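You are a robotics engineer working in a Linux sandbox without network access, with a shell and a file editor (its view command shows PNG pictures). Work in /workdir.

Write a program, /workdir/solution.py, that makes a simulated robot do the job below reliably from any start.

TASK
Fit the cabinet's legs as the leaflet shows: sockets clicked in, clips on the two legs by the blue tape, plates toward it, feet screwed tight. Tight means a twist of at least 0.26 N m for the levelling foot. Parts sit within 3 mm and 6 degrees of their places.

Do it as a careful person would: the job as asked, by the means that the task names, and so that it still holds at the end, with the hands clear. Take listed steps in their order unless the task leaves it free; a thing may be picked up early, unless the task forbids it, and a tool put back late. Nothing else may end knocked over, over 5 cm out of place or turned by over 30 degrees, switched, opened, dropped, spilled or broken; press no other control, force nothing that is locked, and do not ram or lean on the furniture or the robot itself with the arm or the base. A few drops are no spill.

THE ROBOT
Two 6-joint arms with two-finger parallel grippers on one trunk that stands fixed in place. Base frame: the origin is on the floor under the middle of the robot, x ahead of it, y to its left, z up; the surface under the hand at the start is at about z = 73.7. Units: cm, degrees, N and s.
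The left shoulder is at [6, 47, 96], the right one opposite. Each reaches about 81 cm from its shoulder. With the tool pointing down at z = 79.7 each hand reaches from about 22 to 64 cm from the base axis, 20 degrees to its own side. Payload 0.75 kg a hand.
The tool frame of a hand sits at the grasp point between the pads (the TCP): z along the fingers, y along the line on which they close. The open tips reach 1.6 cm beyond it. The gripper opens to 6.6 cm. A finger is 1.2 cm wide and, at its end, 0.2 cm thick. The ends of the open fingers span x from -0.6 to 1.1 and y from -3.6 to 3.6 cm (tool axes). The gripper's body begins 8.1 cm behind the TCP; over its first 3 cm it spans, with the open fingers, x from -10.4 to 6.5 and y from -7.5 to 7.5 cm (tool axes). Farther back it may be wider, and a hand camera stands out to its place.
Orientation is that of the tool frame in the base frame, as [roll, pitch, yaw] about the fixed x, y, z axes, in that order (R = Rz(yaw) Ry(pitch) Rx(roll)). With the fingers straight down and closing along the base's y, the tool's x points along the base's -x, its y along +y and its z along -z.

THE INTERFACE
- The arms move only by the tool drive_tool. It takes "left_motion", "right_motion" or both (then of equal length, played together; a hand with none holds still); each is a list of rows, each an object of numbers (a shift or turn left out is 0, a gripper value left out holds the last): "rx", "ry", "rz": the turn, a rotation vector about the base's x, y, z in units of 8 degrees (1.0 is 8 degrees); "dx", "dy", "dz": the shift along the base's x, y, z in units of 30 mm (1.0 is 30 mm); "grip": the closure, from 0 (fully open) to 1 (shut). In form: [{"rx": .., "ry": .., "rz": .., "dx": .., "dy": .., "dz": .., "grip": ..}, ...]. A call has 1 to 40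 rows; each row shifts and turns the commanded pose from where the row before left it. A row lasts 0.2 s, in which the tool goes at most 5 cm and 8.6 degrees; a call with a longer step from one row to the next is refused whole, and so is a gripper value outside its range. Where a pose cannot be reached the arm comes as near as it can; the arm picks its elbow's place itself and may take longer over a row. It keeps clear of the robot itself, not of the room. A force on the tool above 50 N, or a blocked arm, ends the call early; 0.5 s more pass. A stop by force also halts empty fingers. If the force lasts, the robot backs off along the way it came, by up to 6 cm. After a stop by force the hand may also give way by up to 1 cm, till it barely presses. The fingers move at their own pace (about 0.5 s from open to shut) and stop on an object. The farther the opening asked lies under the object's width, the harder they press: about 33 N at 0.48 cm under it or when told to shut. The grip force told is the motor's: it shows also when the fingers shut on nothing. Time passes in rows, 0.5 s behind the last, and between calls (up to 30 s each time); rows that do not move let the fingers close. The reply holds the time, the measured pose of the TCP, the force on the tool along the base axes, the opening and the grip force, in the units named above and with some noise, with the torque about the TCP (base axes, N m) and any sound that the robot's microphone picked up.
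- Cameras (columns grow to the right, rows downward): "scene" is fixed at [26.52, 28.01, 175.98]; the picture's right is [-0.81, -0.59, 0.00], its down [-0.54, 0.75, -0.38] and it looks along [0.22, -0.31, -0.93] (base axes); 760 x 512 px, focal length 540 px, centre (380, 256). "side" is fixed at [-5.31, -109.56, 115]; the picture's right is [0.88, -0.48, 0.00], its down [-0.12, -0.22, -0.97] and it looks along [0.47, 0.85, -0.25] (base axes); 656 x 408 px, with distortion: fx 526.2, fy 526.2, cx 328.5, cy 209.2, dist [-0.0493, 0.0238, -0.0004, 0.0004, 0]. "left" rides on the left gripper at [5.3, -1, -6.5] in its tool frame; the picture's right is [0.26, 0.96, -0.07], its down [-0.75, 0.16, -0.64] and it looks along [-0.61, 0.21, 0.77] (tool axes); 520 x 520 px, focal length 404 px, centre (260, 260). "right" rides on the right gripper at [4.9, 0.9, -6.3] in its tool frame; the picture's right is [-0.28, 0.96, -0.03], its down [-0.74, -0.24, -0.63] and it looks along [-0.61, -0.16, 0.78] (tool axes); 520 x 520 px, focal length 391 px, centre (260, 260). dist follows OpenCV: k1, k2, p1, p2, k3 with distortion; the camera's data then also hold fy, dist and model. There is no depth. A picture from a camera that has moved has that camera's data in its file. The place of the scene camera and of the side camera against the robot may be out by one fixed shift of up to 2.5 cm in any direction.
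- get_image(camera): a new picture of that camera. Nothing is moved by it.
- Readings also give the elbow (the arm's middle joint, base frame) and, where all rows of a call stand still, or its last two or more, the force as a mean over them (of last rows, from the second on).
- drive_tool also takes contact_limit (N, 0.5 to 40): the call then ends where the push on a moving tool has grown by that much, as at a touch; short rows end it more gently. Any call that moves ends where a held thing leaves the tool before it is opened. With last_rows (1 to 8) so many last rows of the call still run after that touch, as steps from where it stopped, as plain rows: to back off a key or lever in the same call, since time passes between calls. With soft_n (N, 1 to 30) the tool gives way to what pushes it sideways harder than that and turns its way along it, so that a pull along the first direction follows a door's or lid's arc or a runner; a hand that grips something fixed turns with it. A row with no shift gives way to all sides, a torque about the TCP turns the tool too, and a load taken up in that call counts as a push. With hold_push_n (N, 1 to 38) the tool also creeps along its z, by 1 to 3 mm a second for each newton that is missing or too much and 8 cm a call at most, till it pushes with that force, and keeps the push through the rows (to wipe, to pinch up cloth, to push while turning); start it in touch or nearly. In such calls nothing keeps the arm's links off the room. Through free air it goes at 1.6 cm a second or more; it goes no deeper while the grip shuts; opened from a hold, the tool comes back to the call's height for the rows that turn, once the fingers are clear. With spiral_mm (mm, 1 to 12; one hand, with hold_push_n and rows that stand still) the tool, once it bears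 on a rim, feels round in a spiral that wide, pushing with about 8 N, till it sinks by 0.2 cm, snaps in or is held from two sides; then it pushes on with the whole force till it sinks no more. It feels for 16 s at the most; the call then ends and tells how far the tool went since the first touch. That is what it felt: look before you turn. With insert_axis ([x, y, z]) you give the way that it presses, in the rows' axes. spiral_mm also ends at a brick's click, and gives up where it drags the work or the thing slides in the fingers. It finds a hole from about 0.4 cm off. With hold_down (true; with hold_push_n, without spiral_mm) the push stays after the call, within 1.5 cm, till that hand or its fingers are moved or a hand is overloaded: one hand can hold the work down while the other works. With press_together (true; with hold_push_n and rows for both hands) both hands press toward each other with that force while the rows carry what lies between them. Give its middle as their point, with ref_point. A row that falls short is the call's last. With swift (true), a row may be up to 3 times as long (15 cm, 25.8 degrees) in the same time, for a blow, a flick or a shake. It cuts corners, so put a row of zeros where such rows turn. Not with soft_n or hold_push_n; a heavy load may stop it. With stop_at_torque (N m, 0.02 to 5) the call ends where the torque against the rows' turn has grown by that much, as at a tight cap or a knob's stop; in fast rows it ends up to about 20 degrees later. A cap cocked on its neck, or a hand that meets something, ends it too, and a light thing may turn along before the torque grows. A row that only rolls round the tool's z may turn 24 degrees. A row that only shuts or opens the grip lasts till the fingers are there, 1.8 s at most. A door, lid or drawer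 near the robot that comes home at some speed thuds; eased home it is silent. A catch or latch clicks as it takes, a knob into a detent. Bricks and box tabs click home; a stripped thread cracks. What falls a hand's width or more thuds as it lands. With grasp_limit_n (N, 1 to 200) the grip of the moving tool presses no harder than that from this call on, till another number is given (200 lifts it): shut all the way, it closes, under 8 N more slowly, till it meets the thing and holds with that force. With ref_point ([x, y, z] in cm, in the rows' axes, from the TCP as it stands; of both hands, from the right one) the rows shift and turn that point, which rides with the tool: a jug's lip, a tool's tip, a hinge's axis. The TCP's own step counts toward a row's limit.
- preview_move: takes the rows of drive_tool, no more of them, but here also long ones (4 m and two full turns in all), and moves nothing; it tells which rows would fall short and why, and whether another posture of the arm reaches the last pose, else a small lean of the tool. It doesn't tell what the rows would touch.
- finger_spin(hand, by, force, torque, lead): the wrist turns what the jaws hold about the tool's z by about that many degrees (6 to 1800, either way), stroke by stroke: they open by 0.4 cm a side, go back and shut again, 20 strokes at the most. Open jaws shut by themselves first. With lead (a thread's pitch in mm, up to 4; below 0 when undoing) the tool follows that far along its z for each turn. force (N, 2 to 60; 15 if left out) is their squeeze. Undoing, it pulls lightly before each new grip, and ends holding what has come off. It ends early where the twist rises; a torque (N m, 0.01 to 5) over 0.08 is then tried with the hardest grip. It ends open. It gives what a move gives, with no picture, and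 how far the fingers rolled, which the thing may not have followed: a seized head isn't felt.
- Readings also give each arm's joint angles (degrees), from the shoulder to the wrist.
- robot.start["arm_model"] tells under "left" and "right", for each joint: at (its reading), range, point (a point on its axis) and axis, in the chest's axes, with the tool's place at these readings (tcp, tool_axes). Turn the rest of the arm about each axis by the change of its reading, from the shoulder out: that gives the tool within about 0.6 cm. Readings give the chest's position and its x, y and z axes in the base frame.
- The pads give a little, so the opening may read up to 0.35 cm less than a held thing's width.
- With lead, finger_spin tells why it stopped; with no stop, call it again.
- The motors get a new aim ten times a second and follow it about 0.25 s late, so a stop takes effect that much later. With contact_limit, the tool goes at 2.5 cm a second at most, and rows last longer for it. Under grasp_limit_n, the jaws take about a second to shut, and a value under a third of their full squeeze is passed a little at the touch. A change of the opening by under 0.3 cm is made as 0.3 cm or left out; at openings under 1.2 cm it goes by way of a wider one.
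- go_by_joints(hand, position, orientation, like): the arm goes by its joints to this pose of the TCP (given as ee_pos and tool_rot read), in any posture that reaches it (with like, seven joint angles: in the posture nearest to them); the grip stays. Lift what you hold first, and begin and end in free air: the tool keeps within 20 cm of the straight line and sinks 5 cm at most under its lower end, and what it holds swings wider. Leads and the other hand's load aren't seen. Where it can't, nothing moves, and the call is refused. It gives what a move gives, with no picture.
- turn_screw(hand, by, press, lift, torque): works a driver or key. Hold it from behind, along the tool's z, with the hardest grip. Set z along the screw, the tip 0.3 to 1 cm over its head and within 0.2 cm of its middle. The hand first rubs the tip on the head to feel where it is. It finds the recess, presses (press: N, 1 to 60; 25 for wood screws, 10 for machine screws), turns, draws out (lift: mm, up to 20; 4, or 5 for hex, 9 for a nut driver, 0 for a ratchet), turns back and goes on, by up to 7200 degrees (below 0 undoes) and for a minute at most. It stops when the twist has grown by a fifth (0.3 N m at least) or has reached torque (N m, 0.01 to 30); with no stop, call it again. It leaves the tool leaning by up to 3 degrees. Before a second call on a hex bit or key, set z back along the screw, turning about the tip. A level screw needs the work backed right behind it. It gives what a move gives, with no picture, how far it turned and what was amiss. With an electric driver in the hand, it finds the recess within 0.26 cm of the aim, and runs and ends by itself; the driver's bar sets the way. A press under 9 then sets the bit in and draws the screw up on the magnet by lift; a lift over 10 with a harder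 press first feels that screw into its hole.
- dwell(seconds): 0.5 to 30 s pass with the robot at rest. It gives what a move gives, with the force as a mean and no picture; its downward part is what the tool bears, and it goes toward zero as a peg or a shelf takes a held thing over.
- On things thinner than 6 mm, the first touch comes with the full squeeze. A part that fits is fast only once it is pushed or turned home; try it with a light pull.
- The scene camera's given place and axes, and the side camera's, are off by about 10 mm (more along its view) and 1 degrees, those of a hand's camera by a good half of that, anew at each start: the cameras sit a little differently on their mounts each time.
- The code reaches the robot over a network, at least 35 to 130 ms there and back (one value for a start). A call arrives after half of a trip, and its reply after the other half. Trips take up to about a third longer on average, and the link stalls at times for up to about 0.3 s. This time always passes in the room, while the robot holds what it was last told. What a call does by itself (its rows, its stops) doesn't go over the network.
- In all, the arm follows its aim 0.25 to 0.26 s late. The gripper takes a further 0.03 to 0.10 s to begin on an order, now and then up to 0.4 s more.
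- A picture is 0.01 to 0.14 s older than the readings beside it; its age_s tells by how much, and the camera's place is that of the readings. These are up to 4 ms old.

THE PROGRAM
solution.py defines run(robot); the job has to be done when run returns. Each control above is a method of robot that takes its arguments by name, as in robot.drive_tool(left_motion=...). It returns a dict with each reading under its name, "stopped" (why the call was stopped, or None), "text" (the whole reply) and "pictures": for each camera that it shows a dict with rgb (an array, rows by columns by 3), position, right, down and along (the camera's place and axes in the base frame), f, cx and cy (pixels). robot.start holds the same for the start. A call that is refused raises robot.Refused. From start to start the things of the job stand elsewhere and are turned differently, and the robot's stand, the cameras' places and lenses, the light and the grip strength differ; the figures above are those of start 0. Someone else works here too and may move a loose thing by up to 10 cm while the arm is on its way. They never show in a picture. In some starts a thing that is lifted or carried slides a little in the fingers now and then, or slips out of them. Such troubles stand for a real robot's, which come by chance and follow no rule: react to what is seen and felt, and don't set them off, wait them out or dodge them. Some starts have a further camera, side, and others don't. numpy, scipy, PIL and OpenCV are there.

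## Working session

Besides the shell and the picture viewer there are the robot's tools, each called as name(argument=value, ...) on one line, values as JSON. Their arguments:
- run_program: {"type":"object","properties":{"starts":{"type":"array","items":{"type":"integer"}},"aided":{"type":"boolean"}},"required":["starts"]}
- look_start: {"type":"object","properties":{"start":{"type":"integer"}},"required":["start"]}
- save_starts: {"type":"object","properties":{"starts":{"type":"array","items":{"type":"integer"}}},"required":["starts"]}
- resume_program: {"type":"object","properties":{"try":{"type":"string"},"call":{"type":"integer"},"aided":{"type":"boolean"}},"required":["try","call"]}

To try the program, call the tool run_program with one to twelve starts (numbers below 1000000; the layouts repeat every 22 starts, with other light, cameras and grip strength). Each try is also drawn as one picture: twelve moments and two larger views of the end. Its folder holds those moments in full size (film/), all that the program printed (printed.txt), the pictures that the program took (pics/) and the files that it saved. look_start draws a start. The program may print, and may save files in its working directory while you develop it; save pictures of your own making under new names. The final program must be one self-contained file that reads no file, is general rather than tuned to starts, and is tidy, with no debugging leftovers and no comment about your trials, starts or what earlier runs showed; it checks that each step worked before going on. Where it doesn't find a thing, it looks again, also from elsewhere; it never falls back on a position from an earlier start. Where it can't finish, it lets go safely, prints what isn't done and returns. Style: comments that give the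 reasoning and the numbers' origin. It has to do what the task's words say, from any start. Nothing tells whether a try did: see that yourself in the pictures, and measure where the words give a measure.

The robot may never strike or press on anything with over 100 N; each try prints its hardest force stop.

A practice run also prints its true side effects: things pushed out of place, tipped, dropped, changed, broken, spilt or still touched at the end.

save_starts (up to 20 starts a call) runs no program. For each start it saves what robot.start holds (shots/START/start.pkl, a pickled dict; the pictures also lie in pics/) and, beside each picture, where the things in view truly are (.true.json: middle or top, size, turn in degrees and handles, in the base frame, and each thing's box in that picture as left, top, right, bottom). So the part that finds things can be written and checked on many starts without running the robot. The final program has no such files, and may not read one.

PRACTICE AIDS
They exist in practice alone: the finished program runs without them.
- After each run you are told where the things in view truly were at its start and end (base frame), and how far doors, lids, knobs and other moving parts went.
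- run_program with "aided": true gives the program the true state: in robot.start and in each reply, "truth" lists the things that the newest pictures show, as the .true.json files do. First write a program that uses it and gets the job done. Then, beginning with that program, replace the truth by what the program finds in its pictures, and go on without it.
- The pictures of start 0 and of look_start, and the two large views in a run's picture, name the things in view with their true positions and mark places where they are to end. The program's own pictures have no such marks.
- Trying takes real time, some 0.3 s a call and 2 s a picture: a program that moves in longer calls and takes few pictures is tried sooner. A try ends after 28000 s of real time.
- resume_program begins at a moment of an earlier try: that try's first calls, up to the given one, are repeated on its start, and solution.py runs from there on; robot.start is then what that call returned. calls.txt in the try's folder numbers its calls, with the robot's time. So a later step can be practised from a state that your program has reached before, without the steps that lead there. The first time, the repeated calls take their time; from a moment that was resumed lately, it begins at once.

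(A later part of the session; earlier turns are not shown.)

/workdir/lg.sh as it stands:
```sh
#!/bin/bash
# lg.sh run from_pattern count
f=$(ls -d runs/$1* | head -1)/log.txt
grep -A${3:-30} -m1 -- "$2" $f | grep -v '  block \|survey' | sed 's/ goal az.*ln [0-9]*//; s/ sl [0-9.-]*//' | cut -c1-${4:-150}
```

run_program(starts=[42,25,36,49,33,30], aided=true)

```text
start 42: the program ran to its end; ended at 1753 s after 1081 calls; force stops 0; side effects: none; picture: runs/021_start42/film.png
truly, at the start (base frame, cm): cabinet floor panel middle [55.8, 5.8, 74.5], turned -126.0 degrees; cabinet leg middle [45.6, -30.3, 78.4], turned 76.0 degrees; kick board clip middle [44.5, 36.5, 74.5], turned -95.0 degrees; cabinet leg middle [53.3, -32.2, 78.4], turned -18.0 degrees; kick board clip middle [45.7, 29.4, 74.5], turned -110.0 degrees; cabinet leg middle [60.9, -34.1, 78.4], turned -103.0 degrees; cabinet leg middle [68.6, -36.0, 78.4], turned 76.0 degrees; leg socket middle [65.5, 42.4, 76.0], turned -130.0 degrees; levelling foot middle [43.7, -37.9, 75.6], turned -134.0 degrees; leg socket middle [60.0, 35.8, 76.0], turned -130.0 degrees; levelling foot middle [51.4, -39.8, 75.6], turned -83.0 degrees; leg socket middle [72.1, 36.9, 76.0], turned -130.0 degrees; levelling foot middle [59.0, -41.7, 75.6], turned -142.0 degrees; leg socket middle [66.5, 30.3, 76.0], turned -130.0 degrees; levelling foot middle [66.7, -43.6, 75.6], turned 109.0 degrees
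truly, at the end (base frame, cm): cabinet floor panel middle [45.6, 11.6, 74.5], turned -100.0 degrees; cabinet leg middle [51.8, -2.6, 80.6], turned 80.0 degrees; kick board clip middle [34.7, 0.2, 78.7], turned -72.0 degrees; cabinet leg middle [35.0, 0.4, 80.6], turned -10.0 degrees; kick board clip middle [38.9, 25.9, 78.7], turned -100.0 degrees; cabinet leg middle [39.4, 25.8, 80.6], turned -10.0 degrees; cabinet leg middle [56.3, 22.8, 80.6], turned 80.0 degrees; leg socket middle [56.3, 22.8, 76.0], turned -100.0 degrees; levelling foot middle [51.8, -2.6, 85.0], turned -47.0 degrees; leg socket middle [39.4, 25.7, 76.0], turned -100.0 degrees; levelling foot middle [35.0, 0.3, 85.0], turned 43.0 degrees; leg socket middle [35.0, 0.4, 76.0], turned -100.0 degrees; levelling foot middle [39.4, 25.8, 85.0], turned -24.0 degrees; leg socket middle [51.8, -2.6, 76.0], turned -100.0 degrees; levelling foot middle [56.3, 22.8, 85.0], turned -113.0 degrees
putting the panel back: the panel doesn't go all the way back
putting the panel back: the panel doesn't go all the way back
front right clip: the clip doesn't sit right
front right clip: the clip doesn't sit right
front right clip: the fingers missed the clip
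front right clip: the clip doesn't sit right

start 25: the program ran to its end; ended at 1687 s after 1039 calls; force stops 0; side effects: none; picture: runs/021_start25/film.png
truly, at the start (base frame, cm): cabinet floor panel middle [53.7, 11.2, 75.7], turned -83.0 degrees; cabinet leg middle [42.7, -16.8, 79.5], turned 74.0 degrees; kick board clip middle [42.5, 54.6, 75.7], turned -74.0 degrees; cabinet leg middle [50.0, -19.0, 79.5], turned -18.0 degrees; kick board clip middle [42.2, 38.9, 75.7], turned -156.0 degrees; cabinet leg middle [57.4, -21.1, 79.5], turned -111.0 degrees; cabinet leg middle [64.8, -23.2, 79.5], turned -110.0 degrees; leg socket middle [55.1, 47.7, 77.2], turned -66.0 degrees; levelling foot middle [40.6, -24.1, 76.8], turned -145.0 degrees; leg socket middle [58.4, 40.1, 77.2], turned -66.0 degrees; levelling foot middle [47.9, -26.2, 76.8], turned -30.0 degrees; leg socket middle [62.7, 51.0, 77.2], turned -66.0 degrees; levelling foot middle [55.3, -28.4, 76.8], turned -93.0 degrees; leg socket middle [66.0, 43.4, 77.2], turned -66.0 degrees; levelling foot middle [62.6, -30.5, 76.8], turned -152.0 degrees; leg block middle [52.6, -23.8, 75.9], turned -106.0 degrees
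truly, at the end (base frame, cm): cabinet floor panel middle [55.0, 16.4, 75.7], turned -106.0 degrees; cabinet leg middle [59.5, 2.1, 81.6], turned 74.0 degrees; kick board clip middle [50.2, 30.7, 79.8], turned -106.0 degrees; cabinet leg middle [43.5, 6.7, 81.6], turned -16.0 degrees; kick board clip middle [43.1, 6.9, 79.8], turned -105.0 degrees; cabinet leg middle [50.5, 30.7, 81.6], turned -106.0 degrees; cabinet leg middle [66.4, 26.1, 81.6], turned -16.0 degrees; leg socket middle [66.4, 26.1, 77.2], turned -106.0 degrees; levelling foot middle [59.5, 2.1, 85.9], turned -54.0 degrees; leg socket middle [50.5, 30.7, 77.2], turned -106.0 degrees; levelling foot middle [43.5, 6.7, 85.9], turned 75.0 degrees; leg socket middle [59.5, 2.1, 77.2], turned -106.0 degrees; levelling foot middle [50.5, 30.7, 85.9], turned 14.0 degrees; leg socket middle [43.6, 6.7, 77.2], turned -106.0 degrees; levelling foot middle [66.4, 26.1, 85.9], turned -23.0 degrees; socket block middle [60.5, 45.6, 75.7], turned -66.0 degrees
front left clip: the clip doesn't sit right
putting the panel back: the panel doesn't go all the way back
putting the panel back: the panel doesn't go all the way back
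front left clip: the clip doesn't sit right
All legs are fitted.

start 36: the program ran to its end; ended at 1619 s after 948 calls; force stops 0; side effects: none; picture: runs/021_start36/film.png
truly, at the start (base frame, cm): cabinet floor panel middle [49.5, 10.9, 74.7], turned -96.0 degrees; cabinet leg middle [46.2, -16.9, 78.7], turned 67.0 degrees; kick board clip middle [37.3, 45.3, 74.7], turned -84.0 degrees; cabinet leg middle [53.6, -20.0, 78.7], turned 67.0 degrees; kick board clip middle [43.7, 40.0, 74.7], turned -119.0 degrees; cabinet leg middle [61.1, -23.1, 78.7], turned 71.0 degrees; cabinet leg middle [68.5, -26.1, 78.7], turned 154.0 degrees; leg socket middle [59.8, 52.1, 76.3], turned -100.0 degrees; levelling foot middle [43.2, -24.2, 75.9], turned 95.0 degrees; leg socket middle [58.3, 43.5, 76.3], turned -100.0 degrees; levelling foot middle [50.6, -27.3, 75.9], turned -125.0 degrees; leg socket middle [68.4, 50.6, 76.3], turned -100.0 degrees; levelling foot middle [58.0, -30.4, 75.9], turned -128.0 degrees; leg socket middle [66.9, 42.0, 76.3], turned -100.0 degrees; levelling foot middle [65.4, -33.5, 75.9], turned 111.0 degrees
truly, at the end (base frame, cm): cabinet floor panel middle [51.4, 9.7, 74.7], turned -109.0 degrees; cabinet leg middle [38.9, 0.2, 81.0], turned 71.0 degrees; kick board clip middle [47.2, 25.0, 79.1], turned -109.0 degrees; cabinet leg middle [55.3, -5.4, 81.0], turned 71.0 degrees; kick board clip middle [38.6, 0.4, 79.1], turned -110.0 degrees; cabinet leg middle [47.5, 24.9, 81.0], turned 161.0 degrees; cabinet leg middle [63.9, 19.3, 81.0], turned 161.0 degrees; leg socket middle [63.9, 19.2, 76.3], turned -109.0 degrees; levelling foot middle [38.9, 0.2, 85.4], turned -162.0 degrees; leg socket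 middle [47.5, 25.0, 76.3], turned -109.0 degrees; levelling foot middle [47.5, 24.9, 85.4], turned -25.0 degrees; leg socket middle [38.9, 0.2, 76.3], turned -109.0 degrees; levelling foot middle [55.3, -5.4, 85.4], turned -42.0 degrees; leg socket middle [55.4, -5.5, 76.3], turned -109.0 degrees; levelling foot middle [63.9, 19.3, 85.4], turned -126.0 degrees
All legs are fitted.

start 49: the program ran to its end; ended at 239 s after 165 calls; force stops 0; side effects: lg leg block hangs over the edge; picture: runs/021_start49/film.png
truly, at the start (base frame, cm): cabinet floor panel middle [53.0, 11.2, 74.0], turned -110.0 degrees; cabinet leg middle [37.6, -22.7, 78.1], turned -81.0 degrees; kick board clip middle [41.3, 50.2, 74.0], turned -63.0 degrees; cabinet leg middle [45.6, -21.6, 78.1], turned 98.0 degrees; kick board clip middle [39.6, 36.9, 74.0], turned -133.0 degrees; cabinet leg middle [53.6, -20.5, 78.1], turned -169.0 degrees; cabinet leg middle [61.7, -19.4, 78.1], turned 4.0 degrees; leg socket middle [51.5, 48.8, 75.6], turned -97.0 degrees; levelling foot middle [38.7, -30.6, 75.2], turned 55.0 degrees; leg socket middle [50.4, 40.1, 75.6], turned -97.0 degrees; levelling foot middle [46.7, -29.5, 75.2], turned 7.0 degrees; leg socket middle [60.2, 47.7, 75.6], turned -97.0 degrees; levelling foot middle [54.7, -28.4, 75.2], turned -145.0 degrees; leg socket middle [59.1, 39.0, 75.6], turned -97.0 degrees; levelling foot middle [62.8, -27.3, 75.2], turned 95.0 degrees; leg block middle [50.2, -25.1, 74.2], turned -82.0 degrees
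truly, at the end (base frame, cm): cabinet floor panel middle [41.5, -29.8, 83.5], turned -97.0 degrees; cabinet leg middle [32.3, -31.2, 78.1], turned -85.0 degrees; kick board clip middle [41.3, 50.2, 74.0], turned -63.0 degrees; cabinet leg middle [40.3, -30.6, 78.1], turned 95.0 degrees; kick board clip middle [39.6, 36.9, 74.0], turned -133.0 degrees; cabinet leg middle [48.3, -29.9, 78.1], turned -175.0 degrees; cabinet leg middle [68.8, -29.4, 74.7], turned 69.0 degrees; leg socket middle [31.2, -41.8, 85.2], turned -97.0 degrees; levelling foot middle [33.0, -39.2, 75.2], turned 50.0 degrees; leg socket middle [34.5, -15.6, 85.1], turned -97.0 degrees; levelling foot middle [41.0, -38.5, 75.2], turned 4.0 degrees; leg socket middle [60.2, 47.7, 75.6], turned -97.0 degrees; levelling foot middle [49.1, -37.8, 75.2], turned -145.0 degrees; leg socket middle [59.1, 39.0, 75.6], turned -97.0 degrees; levelling foot middle [57.1, -37.1, 75.2], turned 96.0 degrees; leg block middle [44.7, -34.3, 74.2], turned -85.0 degrees
front right socket: the right arm didn't follow
front right socket: the right arm was stopped (stopped in row 19 (right hand): the held thing left the tool; the commanded pose is now the measured one)
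front right socket: the panel isn't to be seen
front right socket: the panel isn't to be seen
front right socket: the panel isn't to be seen
front right socket: the panel isn't to be seen

start 33: the program ran to its end; ended at 1476 s after 852 calls; force stops 0; side effects: none; picture: runs/021_start33/film.png
truly, at the start (base frame, cm): cabinet floor panel middle [50.8, 7.5, 74.8], turned -103.0 degrees; cabinet leg middle [40.1, -27.2, 79.2], turned 98.0 degrees; kick board clip middle [31.6, 45.1, 74.8], turned -54.0 degrees; cabinet leg middle [48.9, -26.0, 79.2], turned 98.0 degrees; kick board clip middle [35.3, 32.9, 74.8], turned -87.0 degrees; cabinet leg middle [57.7, -24.8, 79.2], turned -175.0 degrees; cabinet leg middle [66.4, -23.5, 79.2], turned 94.0 degrees; leg socket middle [47.7, 49.6, 76.5], turned 77.0 degrees; levelling foot middle [41.3, -35.8, 76.0], turned 48.0 degrees; leg socket middle [45.4, 40.2, 76.5], turned 77.0 degrees; levelling foot middle [50.1, -34.6, 76.0], turned -104.0 degrees; leg socket middle [57.0, 47.3, 76.5], turned 77.0 degrees; levelling foot middle [58.9, -33.4, 76.0], turned 81.0 degrees; leg socket middle [54.7, 38.0, 76.5], turned 77.0 degrees; levelling foot middle [67.6, -32.2, 76.0], turned 1.0 degrees; socket block middle [51.2, 43.8, 74.8], turned -103.0 degrees
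truly, at the end (base frame, cm): cabinet floor panel middle [51.5, 1.5, 74.8], turned -83.0 degrees; cabinet leg middle [62.6, -11.7, 81.6], turned 97.0 degrees; kick board clip middle [43.1, -13.9, 79.6], turned -85.0 degrees; cabinet leg middle [43.6, -13.9, 81.6], turned 96.0 degrees; kick board clip middle [39.8, 14.5, 79.5], turned -83.0 degrees; cabinet leg middle [40.3, 14.6, 81.6], turned -173.0 degrees; cabinet leg middle [59.3, 16.8, 81.6], turned 97.0 degrees; leg socket middle [43.6, -13.9, 76.5], turned 97.0 degrees; levelling foot middle [62.6, -11.7, 86.5], turned -146.0 degrees; leg socket middle [59.3, 16.9, 76.5], turned 97.0 degrees; levelling foot middle [43.6, -13.9, 86.5], turned 72.0 degrees; leg socket middle [62.7, -11.7, 76.5], turned -83.0 degrees; levelling foot middle [40.3, 14.6, 86.5], turned -91.0 degrees; leg socket middle [40.3, 14.7, 76.5], turned 97.0 degrees; levelling foot middle [59.3, 16.8, 86.5], turned -146.0 degrees; socket block middle [51.2, 43.8, 74.8], turned -104.0 degrees
putting the panel back: the panel doesn't go all the way back
putting the panel back: the panel doesn't go all the way back
All legs are fitted.

start 30: the program ran to its end; ended at 1644 s after 986 calls; force stops 0; side effects: none; picture: runs/021_start30/film.png
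truly, at the start (base frame, cm): cabinet floor panel middle [60.3, 5.5, 75.3], turned -86.0 degrees; cabinet leg middle [45.5, -28.9, 79.4], turned 0.0 degrees; kick board clip middle [48.0, 41.1, 75.3], turned -71.0 degrees; cabinet leg middle [53.6, -28.9, 79.4], turned 90.0 degrees; kick board clip middle [42.2, 33.4, 75.3], turned -108.0 degrees; cabinet leg middle [61.7, -28.9, 79.4], turned 90.0 degrees; cabinet leg middle [69.8, -28.9, 79.4], turned 90.0 degrees; leg socket middle [55.8, 43.0, 76.9], turned -86.0 degrees; levelling foot middle [45.5, -37.0, 76.5], turned 132.0 degrees; leg socket middle [56.4, 34.3, 76.9], turned -86.0 degrees; levelling foot middle [53.6, -36.9, 76.5], turned -129.0 degrees; leg socket middle [64.5, 43.7, 76.9], turned -86.0 degrees; levelling foot middle [61.7, -36.9, 76.5], turned 121.0 degrees; leg socket middle [65.2, 34.9, 76.9], turned -86.0 degrees; levelling foot middle [69.8, -36.9, 76.5], turned 124.0 degrees
truly, at the end (base frame, cm): cabinet floor panel middle [60.1, 8.8, 75.3], turned -97.0 degrees; cabinet leg middle [67.2, -5.4, 81.6], turned -7.0 degrees; kick board clip middle [49.3, -3.1, 79.7], turned -98.0 degrees; cabinet leg middle [49.7, -3.2, 81.6], turned 83.0 degrees; kick board clip middle [52.7, 23.1, 79.7], turned -97.0 degrees; cabinet leg middle [53.1, 23.1, 81.6], turned 173.0 degrees; cabinet leg middle [70.5, 20.8, 81.6], turned 83.0 degrees; leg socket middle [70.5, 20.8, 76.9], turned -97.0 degrees; levelling foot middle [53.1, 23.1, 86.1], turned -101.0 degrees; leg socket middle [53.1, 23.0, 76.9], turned -97.0 degrees; levelling foot middle [49.7, -3.2, 86.1], turned -11.0 degrees; leg socket middle [67.2, -5.4, 76.9], turned -97.0 degrees; levelling foot middle [67.2, -5.4, 86.1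], turned -139.0 degrees; leg socket middle [49.8, -3.2, 76.9], turned -97.0 degrees; levelling foot middle [70.5, 20.8, 86.1], turned -101.0 degrees
front left clip: the clip doesn't sit right
back left foot: the fingers don't get round the foot
All legs are fitted.
```

```bash
cd /workdir && grep -B12 -m1 "PRINT" runs/021_start49/log.txt | cut -c1-170; echo; ./lg.sh 021_start42 "== putting" 70 175 | grep -v 'slide\|  panel'; echo;  ./lg.sh 021_start25 "== putting" 70 175 | grep -v 'slide\|  panel'
```

```text
 162 #28 c101   round r[41.41 7.00 78.65] az 50 ln 24 sl 2.7 Fz -2 Tz -0.04 gap 6.09 off[0.00 0.11 0.06] goal az 50 ln 24
 169 #29 c106   load sup 0.94/142 [0.15 -0.02 0.11 -0.03 -0.21 0.33] socket[43.85 0.40 79.33] y70 t0.4 (err[0.35 -0.31 0.06] y-1 T1)
 169 #29 c106   panel sup 1.00/108 [-0.03 -0.03 -0.07 0.10 -0.07 0.06] panel[53.37 10.83 74.95] y-110 t0.1 (err[0.38 -0.37 0.07] y0 T0)
 173 #29 c109   touch r[40.57 1.03 78.58] az 68 ln 24 sl 7.9 Fz 2 Tz 0.06 gap 3.95 off[0.04 -0.08 -0.11] goal az 68 ln 24
 174 #29 c110   circle 0.00 r[40.53 1.10 78.51] az 68 ln 24 sl 7.9 Fz 18 Tz 0.06 gap 3.95 off[-0.00 -0.02 -0.18] goal az 68 ln 24
 179 #29 c112   circle 0.08 r[40.50 0.95 78.02] az 68 ln 24 sl 7.9 Fz 18 Tz 0.00 gap 3.95 off[-0.03 -0.16 -0.67] goal az 68 ln 24
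 180 #29 c113   press 18 r[40.50 0.94 77.95] az 68 ln 24 sl 8.0 Fz 19 Tz -0.10 gap 3.95 off[-0.03 -0.17 0.43] goal az 68 ln 24 
 181 #29 c114   press 23 r[40.49 0.96 77.91] az 68 ln 24 sl 8.0 Fz 24 Tz 0.05 gap 3.95 off[-0.04 -0.16 0.39] goal az 68 ln 24 
 182 #29 c115   press 28 r[40.48 0.95 77.88] az 68 ln 24 sl 8.0 Fz 24 Tz 0.10 gap 3.95 off[-0.05 -0.17 0.36] goal az 68 ln 24 
 183 #29 c116   press 33 r[40.48 0.94 77.82] az 68 ln 24 sl 8.0 Fz 29 Tz 0.10 gap 3.95 off[-0.05 -0.17 0.29] goal az 68 ln 24 
 184 #29 c117   press 38 r[40.46 0.90 77.61] az 68 ln 24 sl 8.1 Fz 33 Tz 0.13 gap 3.95 off[-0.08 -0.21 0.09] goal az 68 ln 24 
 185 #29 c118   press 43 r[40.45 0.91 77.61] az 68 ln 24 sl 8.1 Fz 37 Tz -0.01 gap 3.95 off[-0.09 -0.21 0.09] goal az 68 ln 24 
 186 #29 c119 PRINT front right socket: the right arm didn't follow

1490 #81 c931 == putting the panel back 0
1493 #82 c933   shove 180 16.00 right (10, 10)
1540 #83 c943   shoved r[39.06 -5.65 76.22] az 79 ln 10 Fz 2 Tz 0.03 gap 6.58 off[-0.35 -0.00 0.08]
1546 #84 c947   shove 90 2.50 left (0, 0)
1563 #85 c953   shoved l[31.44 14.54 76.45] az -10 ln 0 Fz 8 Tz 0.15 gap 6.59 off[-0.09 -0.23 0.29]
1570 #86 c957 PRINT putting the panel back: the panel doesn't go all the way back
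1570 #86 c957 == putting the panel back 1
1580 #88 c967 PRINT putting the panel back: the panel doesn't go all the way back
1580 #88 c967 == front left clip 0
1587 #89 c969   seat sup 0.85/88 [0.09 0.19 -0.11 -0.94 -0.08 7.13] clip[39.26 25.93 77.70] y-93 t0.9 (err[-0.22 0.25 -0.11] y0 T0)
1593 #89 c973   round l[38.63 25.91 79.88] az -0 ln 32 Fz 2 Tz -0.02 gap 5.98 off[0.06 -0.01 0.02]
1602 #89 c978   press 4 l[38.38 26.18 79.85] az -7 ln 33 Fz 4 Tz -0.03 gap 3.84 off[0.00 0.02 -0.11] 
1603 #89 c979   press 9 l[38.41 26.17 79.82] az -7 ln 33 Fz 13 Tz -0.05 gap 3.84 off[0.02 0.01 -0.14] 
1609 #90 c984   seat sup 0.87/92 [-0.04 -0.01 -0.09 -0.81 -0.39 -0.14] clip[39.07 26.12 77.74] y-100 t0.9 (err[-0.21 0.19 -0.07] y-0 T0)
1609 #90 c984 == front right clip 0
1616 #91 c987   seat sup 0.87/87 [-0.01 0.02 -0.02 -1.86 0.20 6.52] clip[34.65 0.77 77.78] y-94 t1.7 (err[-0.22 0.29 -0.03] y0 T0)
1621 #91 c990   round r[33.99 0.49 79.94] az 20 ln 32 Fz 4 Tz -0.03 gap 5.97 off[-0.03 -0.03 -0.01]
1630 #91 c995   press 4 r[33.75 0.77 79.92] az 14 ln 34 Fz 9 Tz -0.02 gap 4.19 off[-0.03 0.05 -0.03] 
1631 #91 c996   press 9 r[33.74 0.75 79.92] az 14 ln 34 Fz 13 Tz 0.08 gap 4.19 off[-0.04 0.03 -0.03] 
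1637 #92 c1001   seat sup 0.88/81 [-0.08 -0.01 -0.01 -1.30 -0.22 11.47] clip[34.64 0.80 77.79] y-89 t1.2 (err[-0.24 0.29 -0.02] y-1 T0)
1637 #92 c1001 PRINT front right clip: the clip doesn't sit right
1637 #92 c1001 == front right clip 1
1656 #94 c1013   seat sup 0.91/75 [-0.10 0.04 -0.11 -1.77 -0.40 10.97] clip[34.71 0.81 77.69] y-89 t1.7 (err[-0.17 0.31 -0.11] y-1 T0)
1664 #94 c1019   round r[34.09 0.55 79.78] az 20 ln 32 Fz -1 Tz -0.02 gap 5.98 off[0.01 -0.02 -0.08]
1672 #94 c1024   press 4 r[34.06 0.57 79.83] az 8 ln 34 Fz 8 Tz -0.05 gap 3.86 off[0.03 0.08 -0.11] 
1673 #94 c1025   press 9 r[34.10 0.60 79.75] az 9 ln 34 Fz 12 Tz -0.07 gap 3.86 off[0.07 0.11 -0.19] 
1679 #95 c1030   seat sup 0.92/79 [-0.00 0.12 -0.02 -1.31 -0.23 17.64] clip[34.82 0.71 77.81] y-82 t1.1 (err[-0.16 0.26 0.00] y1 T0)
1679 #95 c1030 PRINT front right clip: the clip doesn't sit right
1679 #95 c1030 == front right clip 2

1508 #84 c949 == putting the panel back 0
1512 #85 c951   shove 180 10.00 right (10, 10)
1546 #86 c960   shoved r[41.14 2.05 77.51] az 74 ln 10 Fz 2 Tz -0.06 gap 6.59 off[0.21 -0.03 0.05]
1554 #87 c964   shove 90 10.00 left (0, 0)
1586 #88 c972   shoved l[42.41 20.31 77.73] az -16 ln 0 Fz 9 Tz 0.17 gap 6.59 off[-0.02 -0.26 0.26]
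1592 #89 c976 PRINT putting the panel back: the panel doesn't go all the way back
1592 #89 c976 == putting the panel back 1
1603 #91 c986 PRINT putting the panel back: the panel doesn't go all the way back
1603 #91 c986 == front left clip 0
1611 #92 c988   seat sup 0.95/97 [0.04 -0.01 -0.05 -0.24 0.41 5.65] clip[50.96 30.85 79.02] y-100 t0.4 (err[0.58 0.21 -0.03] y-0 T0)
1617 #92 c993   round l[50.25 30.65 81.09] az 10 ln 32 Fz -2 Tz 0.13 gap 5.88 off[-0.01 -0.06 -0.02]
1626 #92 c998   press 4 l[50.15 30.91 81.07] az 3 ln 32 Fz 8 Tz 0.01 gap 3.74 off[-0.11 0.10 -0.11] 
1626 #92 c999   press 9 l[50.13 30.92 81.08] az 3 ln 32 Fz 8 Tz 0.05 gap 3.74 off[-0.13 0.11 -0.11] 
1632 #93 c1004   seat sup 0.91/88 [-0.14 0.08 -0.04 -0.55 0.09 16.58] clip[51.10 31.02 79.00] y-89 t0.4 (err[0.62 0.21 0.05] y-0 T0)
1632 #93 c1004 PRINT front left clip: the clip doesn't sit right
1632 #93 c1004 == front left clip 1
1650 #95 c1017   seat sup 0.92/87 [-0.17 0.08 -0.07 -0.71 0.18 16.55] clip[51.08 31.01 78.98] y-89 t0.6 (err[0.60 0.20 0.04] y-0 T0)
1659 #95 c1024   round l[50.48 30.86 81.18] az 10 ln 32 Fz 1 Tz 0.06 gap 5.81 off[0.10 -0.01 0.08]
1668 #95 c1029   press 4 l[50.46 30.85 81.21] az -7 ln 33 Fz 8 Tz -0.07 gap 3.66 off[0.14 -0.01 -0.03] 
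1669 #95 c1030   press 9 l[50.50 30.86 81.18] az -7 ln 33 Fz 14 Tz 0.01 gap 3.66 off[0.18 -0.01 -0.07] 
1675 #96 c1035   seat sup 0.90/93 [0.06 0.19 -0.06 -0.86 -0.44 -0.63] clip[51.15 30.77 79.01] y-107 t0.9 (err[0.59 0.18 0.07] y-1 T0)
1675 #96 c1035 == front right clip 0
1682 #97 c1038   seat sup 0.89/87 [-0.09 -0.08 -0.01 -1.10 0.51 0.17] clip[44.18 6.89 79.05] y-106 t1.2 (err[0.72 0.08 0.11] y-1 T0)
1682 #97 c1038 == clearing the hands 0
1687 #97 c1039 PRINT All legs are fitted.
1687 #97 c1039 real 2888.36 cpu 57.15
```

```bash
cd /workdir && for r in 36 33 30; do ./lg.sh 021_start$r "== putting" 70 175 | grep 'shove\|seat'; echo; done; for r in 25 30; do grep -B4 -A12 -m1 "PRINT.*clip" runs/021_start$r/log.txt | grep 'seat\|press\|PRINT'| cut -c1-170; done;  grep -B6 -A8 -m1 "PRINT.*round" runs/021_start30/log.txt | grep -v 'survey\|block'| cut -c1-170
```

```text
1456 #82 c885   shove 180 10.50 right (10, 10)
1490 #83 c892   shoved r[41.08 1.01 77.08] az 73 ln 10 Fz 3 Tz 0.00 gap 6.59 off[-0.03 0.65 0.65]
1497 #84 c896   shove 90 5.00 left (0, 0)
1518 #85 c901   shoved l[37.92 21.82 76.80] az -16 ln 1 Fz 4 Tz 0.00 gap 6.59 off[0.43 -0.07 0.30]
1524 #86 c905   shove 0 6.50 left (5, 10)
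1551 #87 c913   shoved l[54.95 28.80 76.58] az -108 ln 10 Fz -1 Tz 0.01 gap 6.59 off[-0.40 -0.88 0.07]
1558 #88 c917   shove 90 2.50 left (0, 0)
1574 #89 c922   shoved l[37.89 14.72 76.79] az -18 ln 0 Fz 5 Tz 0.12 gap 6.59 off[0.23 0.12 0.31]
1585 #91 c928   seat sup 0.93/81 [0.04 0.10 0.01 -0.88 0.05 7.49] clip[47.40 24.86 78.20] y-101 t0.7 (err[0.02 -0.06 -0.00] y-0 T0)
1607 #92 c944   seat sup 0.87/87 [0.04 0.17 -0.04 -1.16 -0.23 -0.12] clip[47.63 24.78 78.14] y-109 t1.1 (err[0.07 -0.09 -0.05] y-0 T0)
1615 #93 c947   seat sup 0.91/76 [-0.11 0.04 -0.01 -1.06 0.06 -0.89] clip[39.03 0.16 78.12] y-110 t0.9 (err[0.06 -0.11 -0.07] y0 T0)

1393 #82 c821   shove 90 12.50 right (-15, -10)
1435 #83 c831   shoved r[35.29 -0.72 76.68] az 7 ln 10 Fz 2 Tz 0.08 gap 6.60 off[0.28 0.07 0.45]
1465 #87 c848   seat sup 0.86/105 [0.09 -0.12 -0.00 -1.27 0.23 1.02] clip[39.42 14.75 78.34] y-82 t1.2 (err[-0.81 0.18 -0.17] y1 T0)
1472 #88 c851   seat sup 0.83/104 [-0.08 -0.14 -0.01 -1.50 0.43 -1.29] clip[42.73 -13.76 78.33] y-85 t1.4 (err[-0.79 0.09 -0.27] y0 T0)

1515 #86 c936   shove 180 9.50 right (10, 10)
1549 #87 c945   shoved r[44.77 -8.03 77.26] az 83 ln 10 Fz 2 Tz -0.03 gap 6.59 off[-0.16 0.13 0.22]
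1556 #88 c949   shove 90 13.50 left (0, 0)
1598 #89 c959   shoved l[46.19 10.97 77.46] az -7 ln 1 Fz 5 Tz 0.11 gap 6.59 off[-0.02 -0.11 0.29]
1610 #91 c965   seat sup 0.87/85 [0.13 -0.09 0.06 -0.40 -0.01 4.94] clip[53.37 22.76 78.89] y-92 t0.4 (err[0.37 -0.12 0.10] y-0 T0)
1633 #92 c982   seat sup 0.86/83 [-0.02 0.07 -0.00 -0.73 0.01 1.17] clip[53.54 22.88 78.83] y-96 t0.6 (err[0.44 -0.17 0.04] y1 T0)
1640 #93 c985   seat sup 0.90/87 [-0.05 -0.11 -0.00 -0.82 -0.63 -2.16] clip[49.98 -3.40 78.77] y-99 t0.8 (err[0.29 -0.23 -0.02] y-1 T0)

 597 #59 c431   press 4 l[38.84 24.58 81.05] az -22 ln 1 sl 19.3 Fz 4 Tz 0.01 gap 3.70 off[-0.07 0.04 0.07] goal az -22 ln 1 
 598 #59 c432   press 9 l[38.83 24.59 81.04] az -22 ln 1 sl 19.3 Fz 8 Tz -0.03 gap 3.70 off[-0.09 0.05 0.06] goal az -22 ln 1 
 604 #60 c437   seat sup 0.62/89 [-0.07 0.06 -0.39 -0.90 -0.41 0.09] clip[38.87 24.50 78.64] y-105 t0.8 (err[0.61 0.00 -0.40] y-0 T0)
 604 #60 c437 PRINT front left clip: the clip doesn't sit right
 622 #62 c449   seat sup 0.68/87 [-0.02 0.13 -0.68 -1.41 -1.27 -0.21] clip[38.94 24.46 78.34] y-105 t1.8 (err[0.68 -0.02 -0.69] y-0 T0)
 640 #62 c463   press 4 l[38.94 24.36 80.45] az -20 ln 2 sl 19.4 Fz 10 Tz 0.03 gap 3.74 off[0.10 -0.03 -0.66] goal az -20 ln 2 
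 641 #62 c464   press 9 l[38.93 24.37 80.44] az -20 ln 2 sl 19.5 Fz 14 Tz -0.10 gap 3.74 off[0.09 -0.02 -0.66] goal az -20 ln 2 
 646 #63 c469   seat sup 0.94/109 [0.00 -0.08 -0.01 -0.21 0.31 -0.13] clip[38.74 24.49 79.02] y-105 t0.2 (err[0.56 0.09 -0.02] y1 T1)
 579 #59 c421   press 4 l[38.70 15.75 80.81] az -16 ln 0 sl 13.8 Fz 7 Tz 0.00 gap 3.84 off[-0.00 0.01 0.03] goal az -16 ln 0 
 580 #59 c422   press 9 l[38.70 15.75 80.81] az -16 ln 0 sl 13.8 Fz 13 Tz 0.01 gap 3.84 off[-0.00 0.01 0.03] goal az -16 ln 0 
 585 #60 c427   seat sup 0.71/90 [-0.05 0.03 -0.35 -0.76 0.76 0.31] clip[38.74 15.67 78.50] y-93 t1.0 (err[0.44 -0.22 -0.29] y-0 T0)
 585 #60 c427 PRINT front left clip: the clip doesn't sit right
 606 #62 c440   seat sup 0.91/100 [-0.17 -0.04 -0.00 -0.51 1.32 0.20] clip[38.70 15.77 78.84] y-93 t1.3 (err[0.39 -0.12 0.05] y-0 T0)
1046 #72 c678   twists [0.13 0.21 0.27 0.40 0.52 0.64] r[36.39 -10.53 88.24] az -158 ln 0 sl 10.3 Fz 0 Tz 0.64 gap 4.49 off[-0.02 0.04 -0.01] goal az -154 ln 0
1053 #73 c684   panel sup 1.00/40 sup 0.97/35 [0.09 0.07 -0.07 0.16 0.28 -1.86] panel[46.46 1.61 76.16] y-96 t0.3 (err[0.27 -0.18 -0.02] y-0 T0)
1053 #73 c684   seat sup 0.95/168 [-0.10 -0.01 0.11 1.39 1.09 -16.48] foot[36.22 -10.50 86.17] y-113 t2.0 (err[0.12 0.00 -0.03] y0 T0)
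1053 #73 c684 == back left foot 0
1060 #74 c686   look 12.50 [-0.09 -0.08 0.26] foot[69.92 -37.27 76.74] y90 t0.5 (err[0.12 -0.37 0.14] y0 T0)
1068 #74 c694   round r[69.74 -37.30 79.32] az 10 ln 21 sl 1.8 Fz -1 Tz 0.01 gap 6.59 off[0.26 0.05 0.44] goal az 10 ln 20
1068 #74 c694 PRINT back left foot: the fingers don't get round the foot
1068 #74 c694 == back left foot 1
1088 #76 c707   look 12.50 [-0.07 -0.04 0.28] foot[69.94 -37.24 76.73] y90 t0.6 (err[0.14 -0.35 0.13] y0 T0)
1094 #76 c713   round r[69.49 -37.37 78.97] az 10 ln 20 sl 2.0 Fz 0 Tz 0.07 gap 6.59 off[-0.01 -0.05 0.09] goal az 10 ln 20
1104 #77 c718   load sup 0.92/140 [0.06 -0.09 0.03 -0.21 -0.07 0.23] foot[42.35 5.60 81.05] y130 t0.2 (err[0.35 -0.20 -0.05] y-0 T0)
1104 #77 c718   panel sup 1.00/23 sup 1.00/31 sup 1.00/40 [0.06 0.11 -0.03 -0.02 -0.29 0.19] panel[46.61 1.53 76.20] y-96 t0.3 (err[0.41 -0.28 0.02] y0 T0)
```

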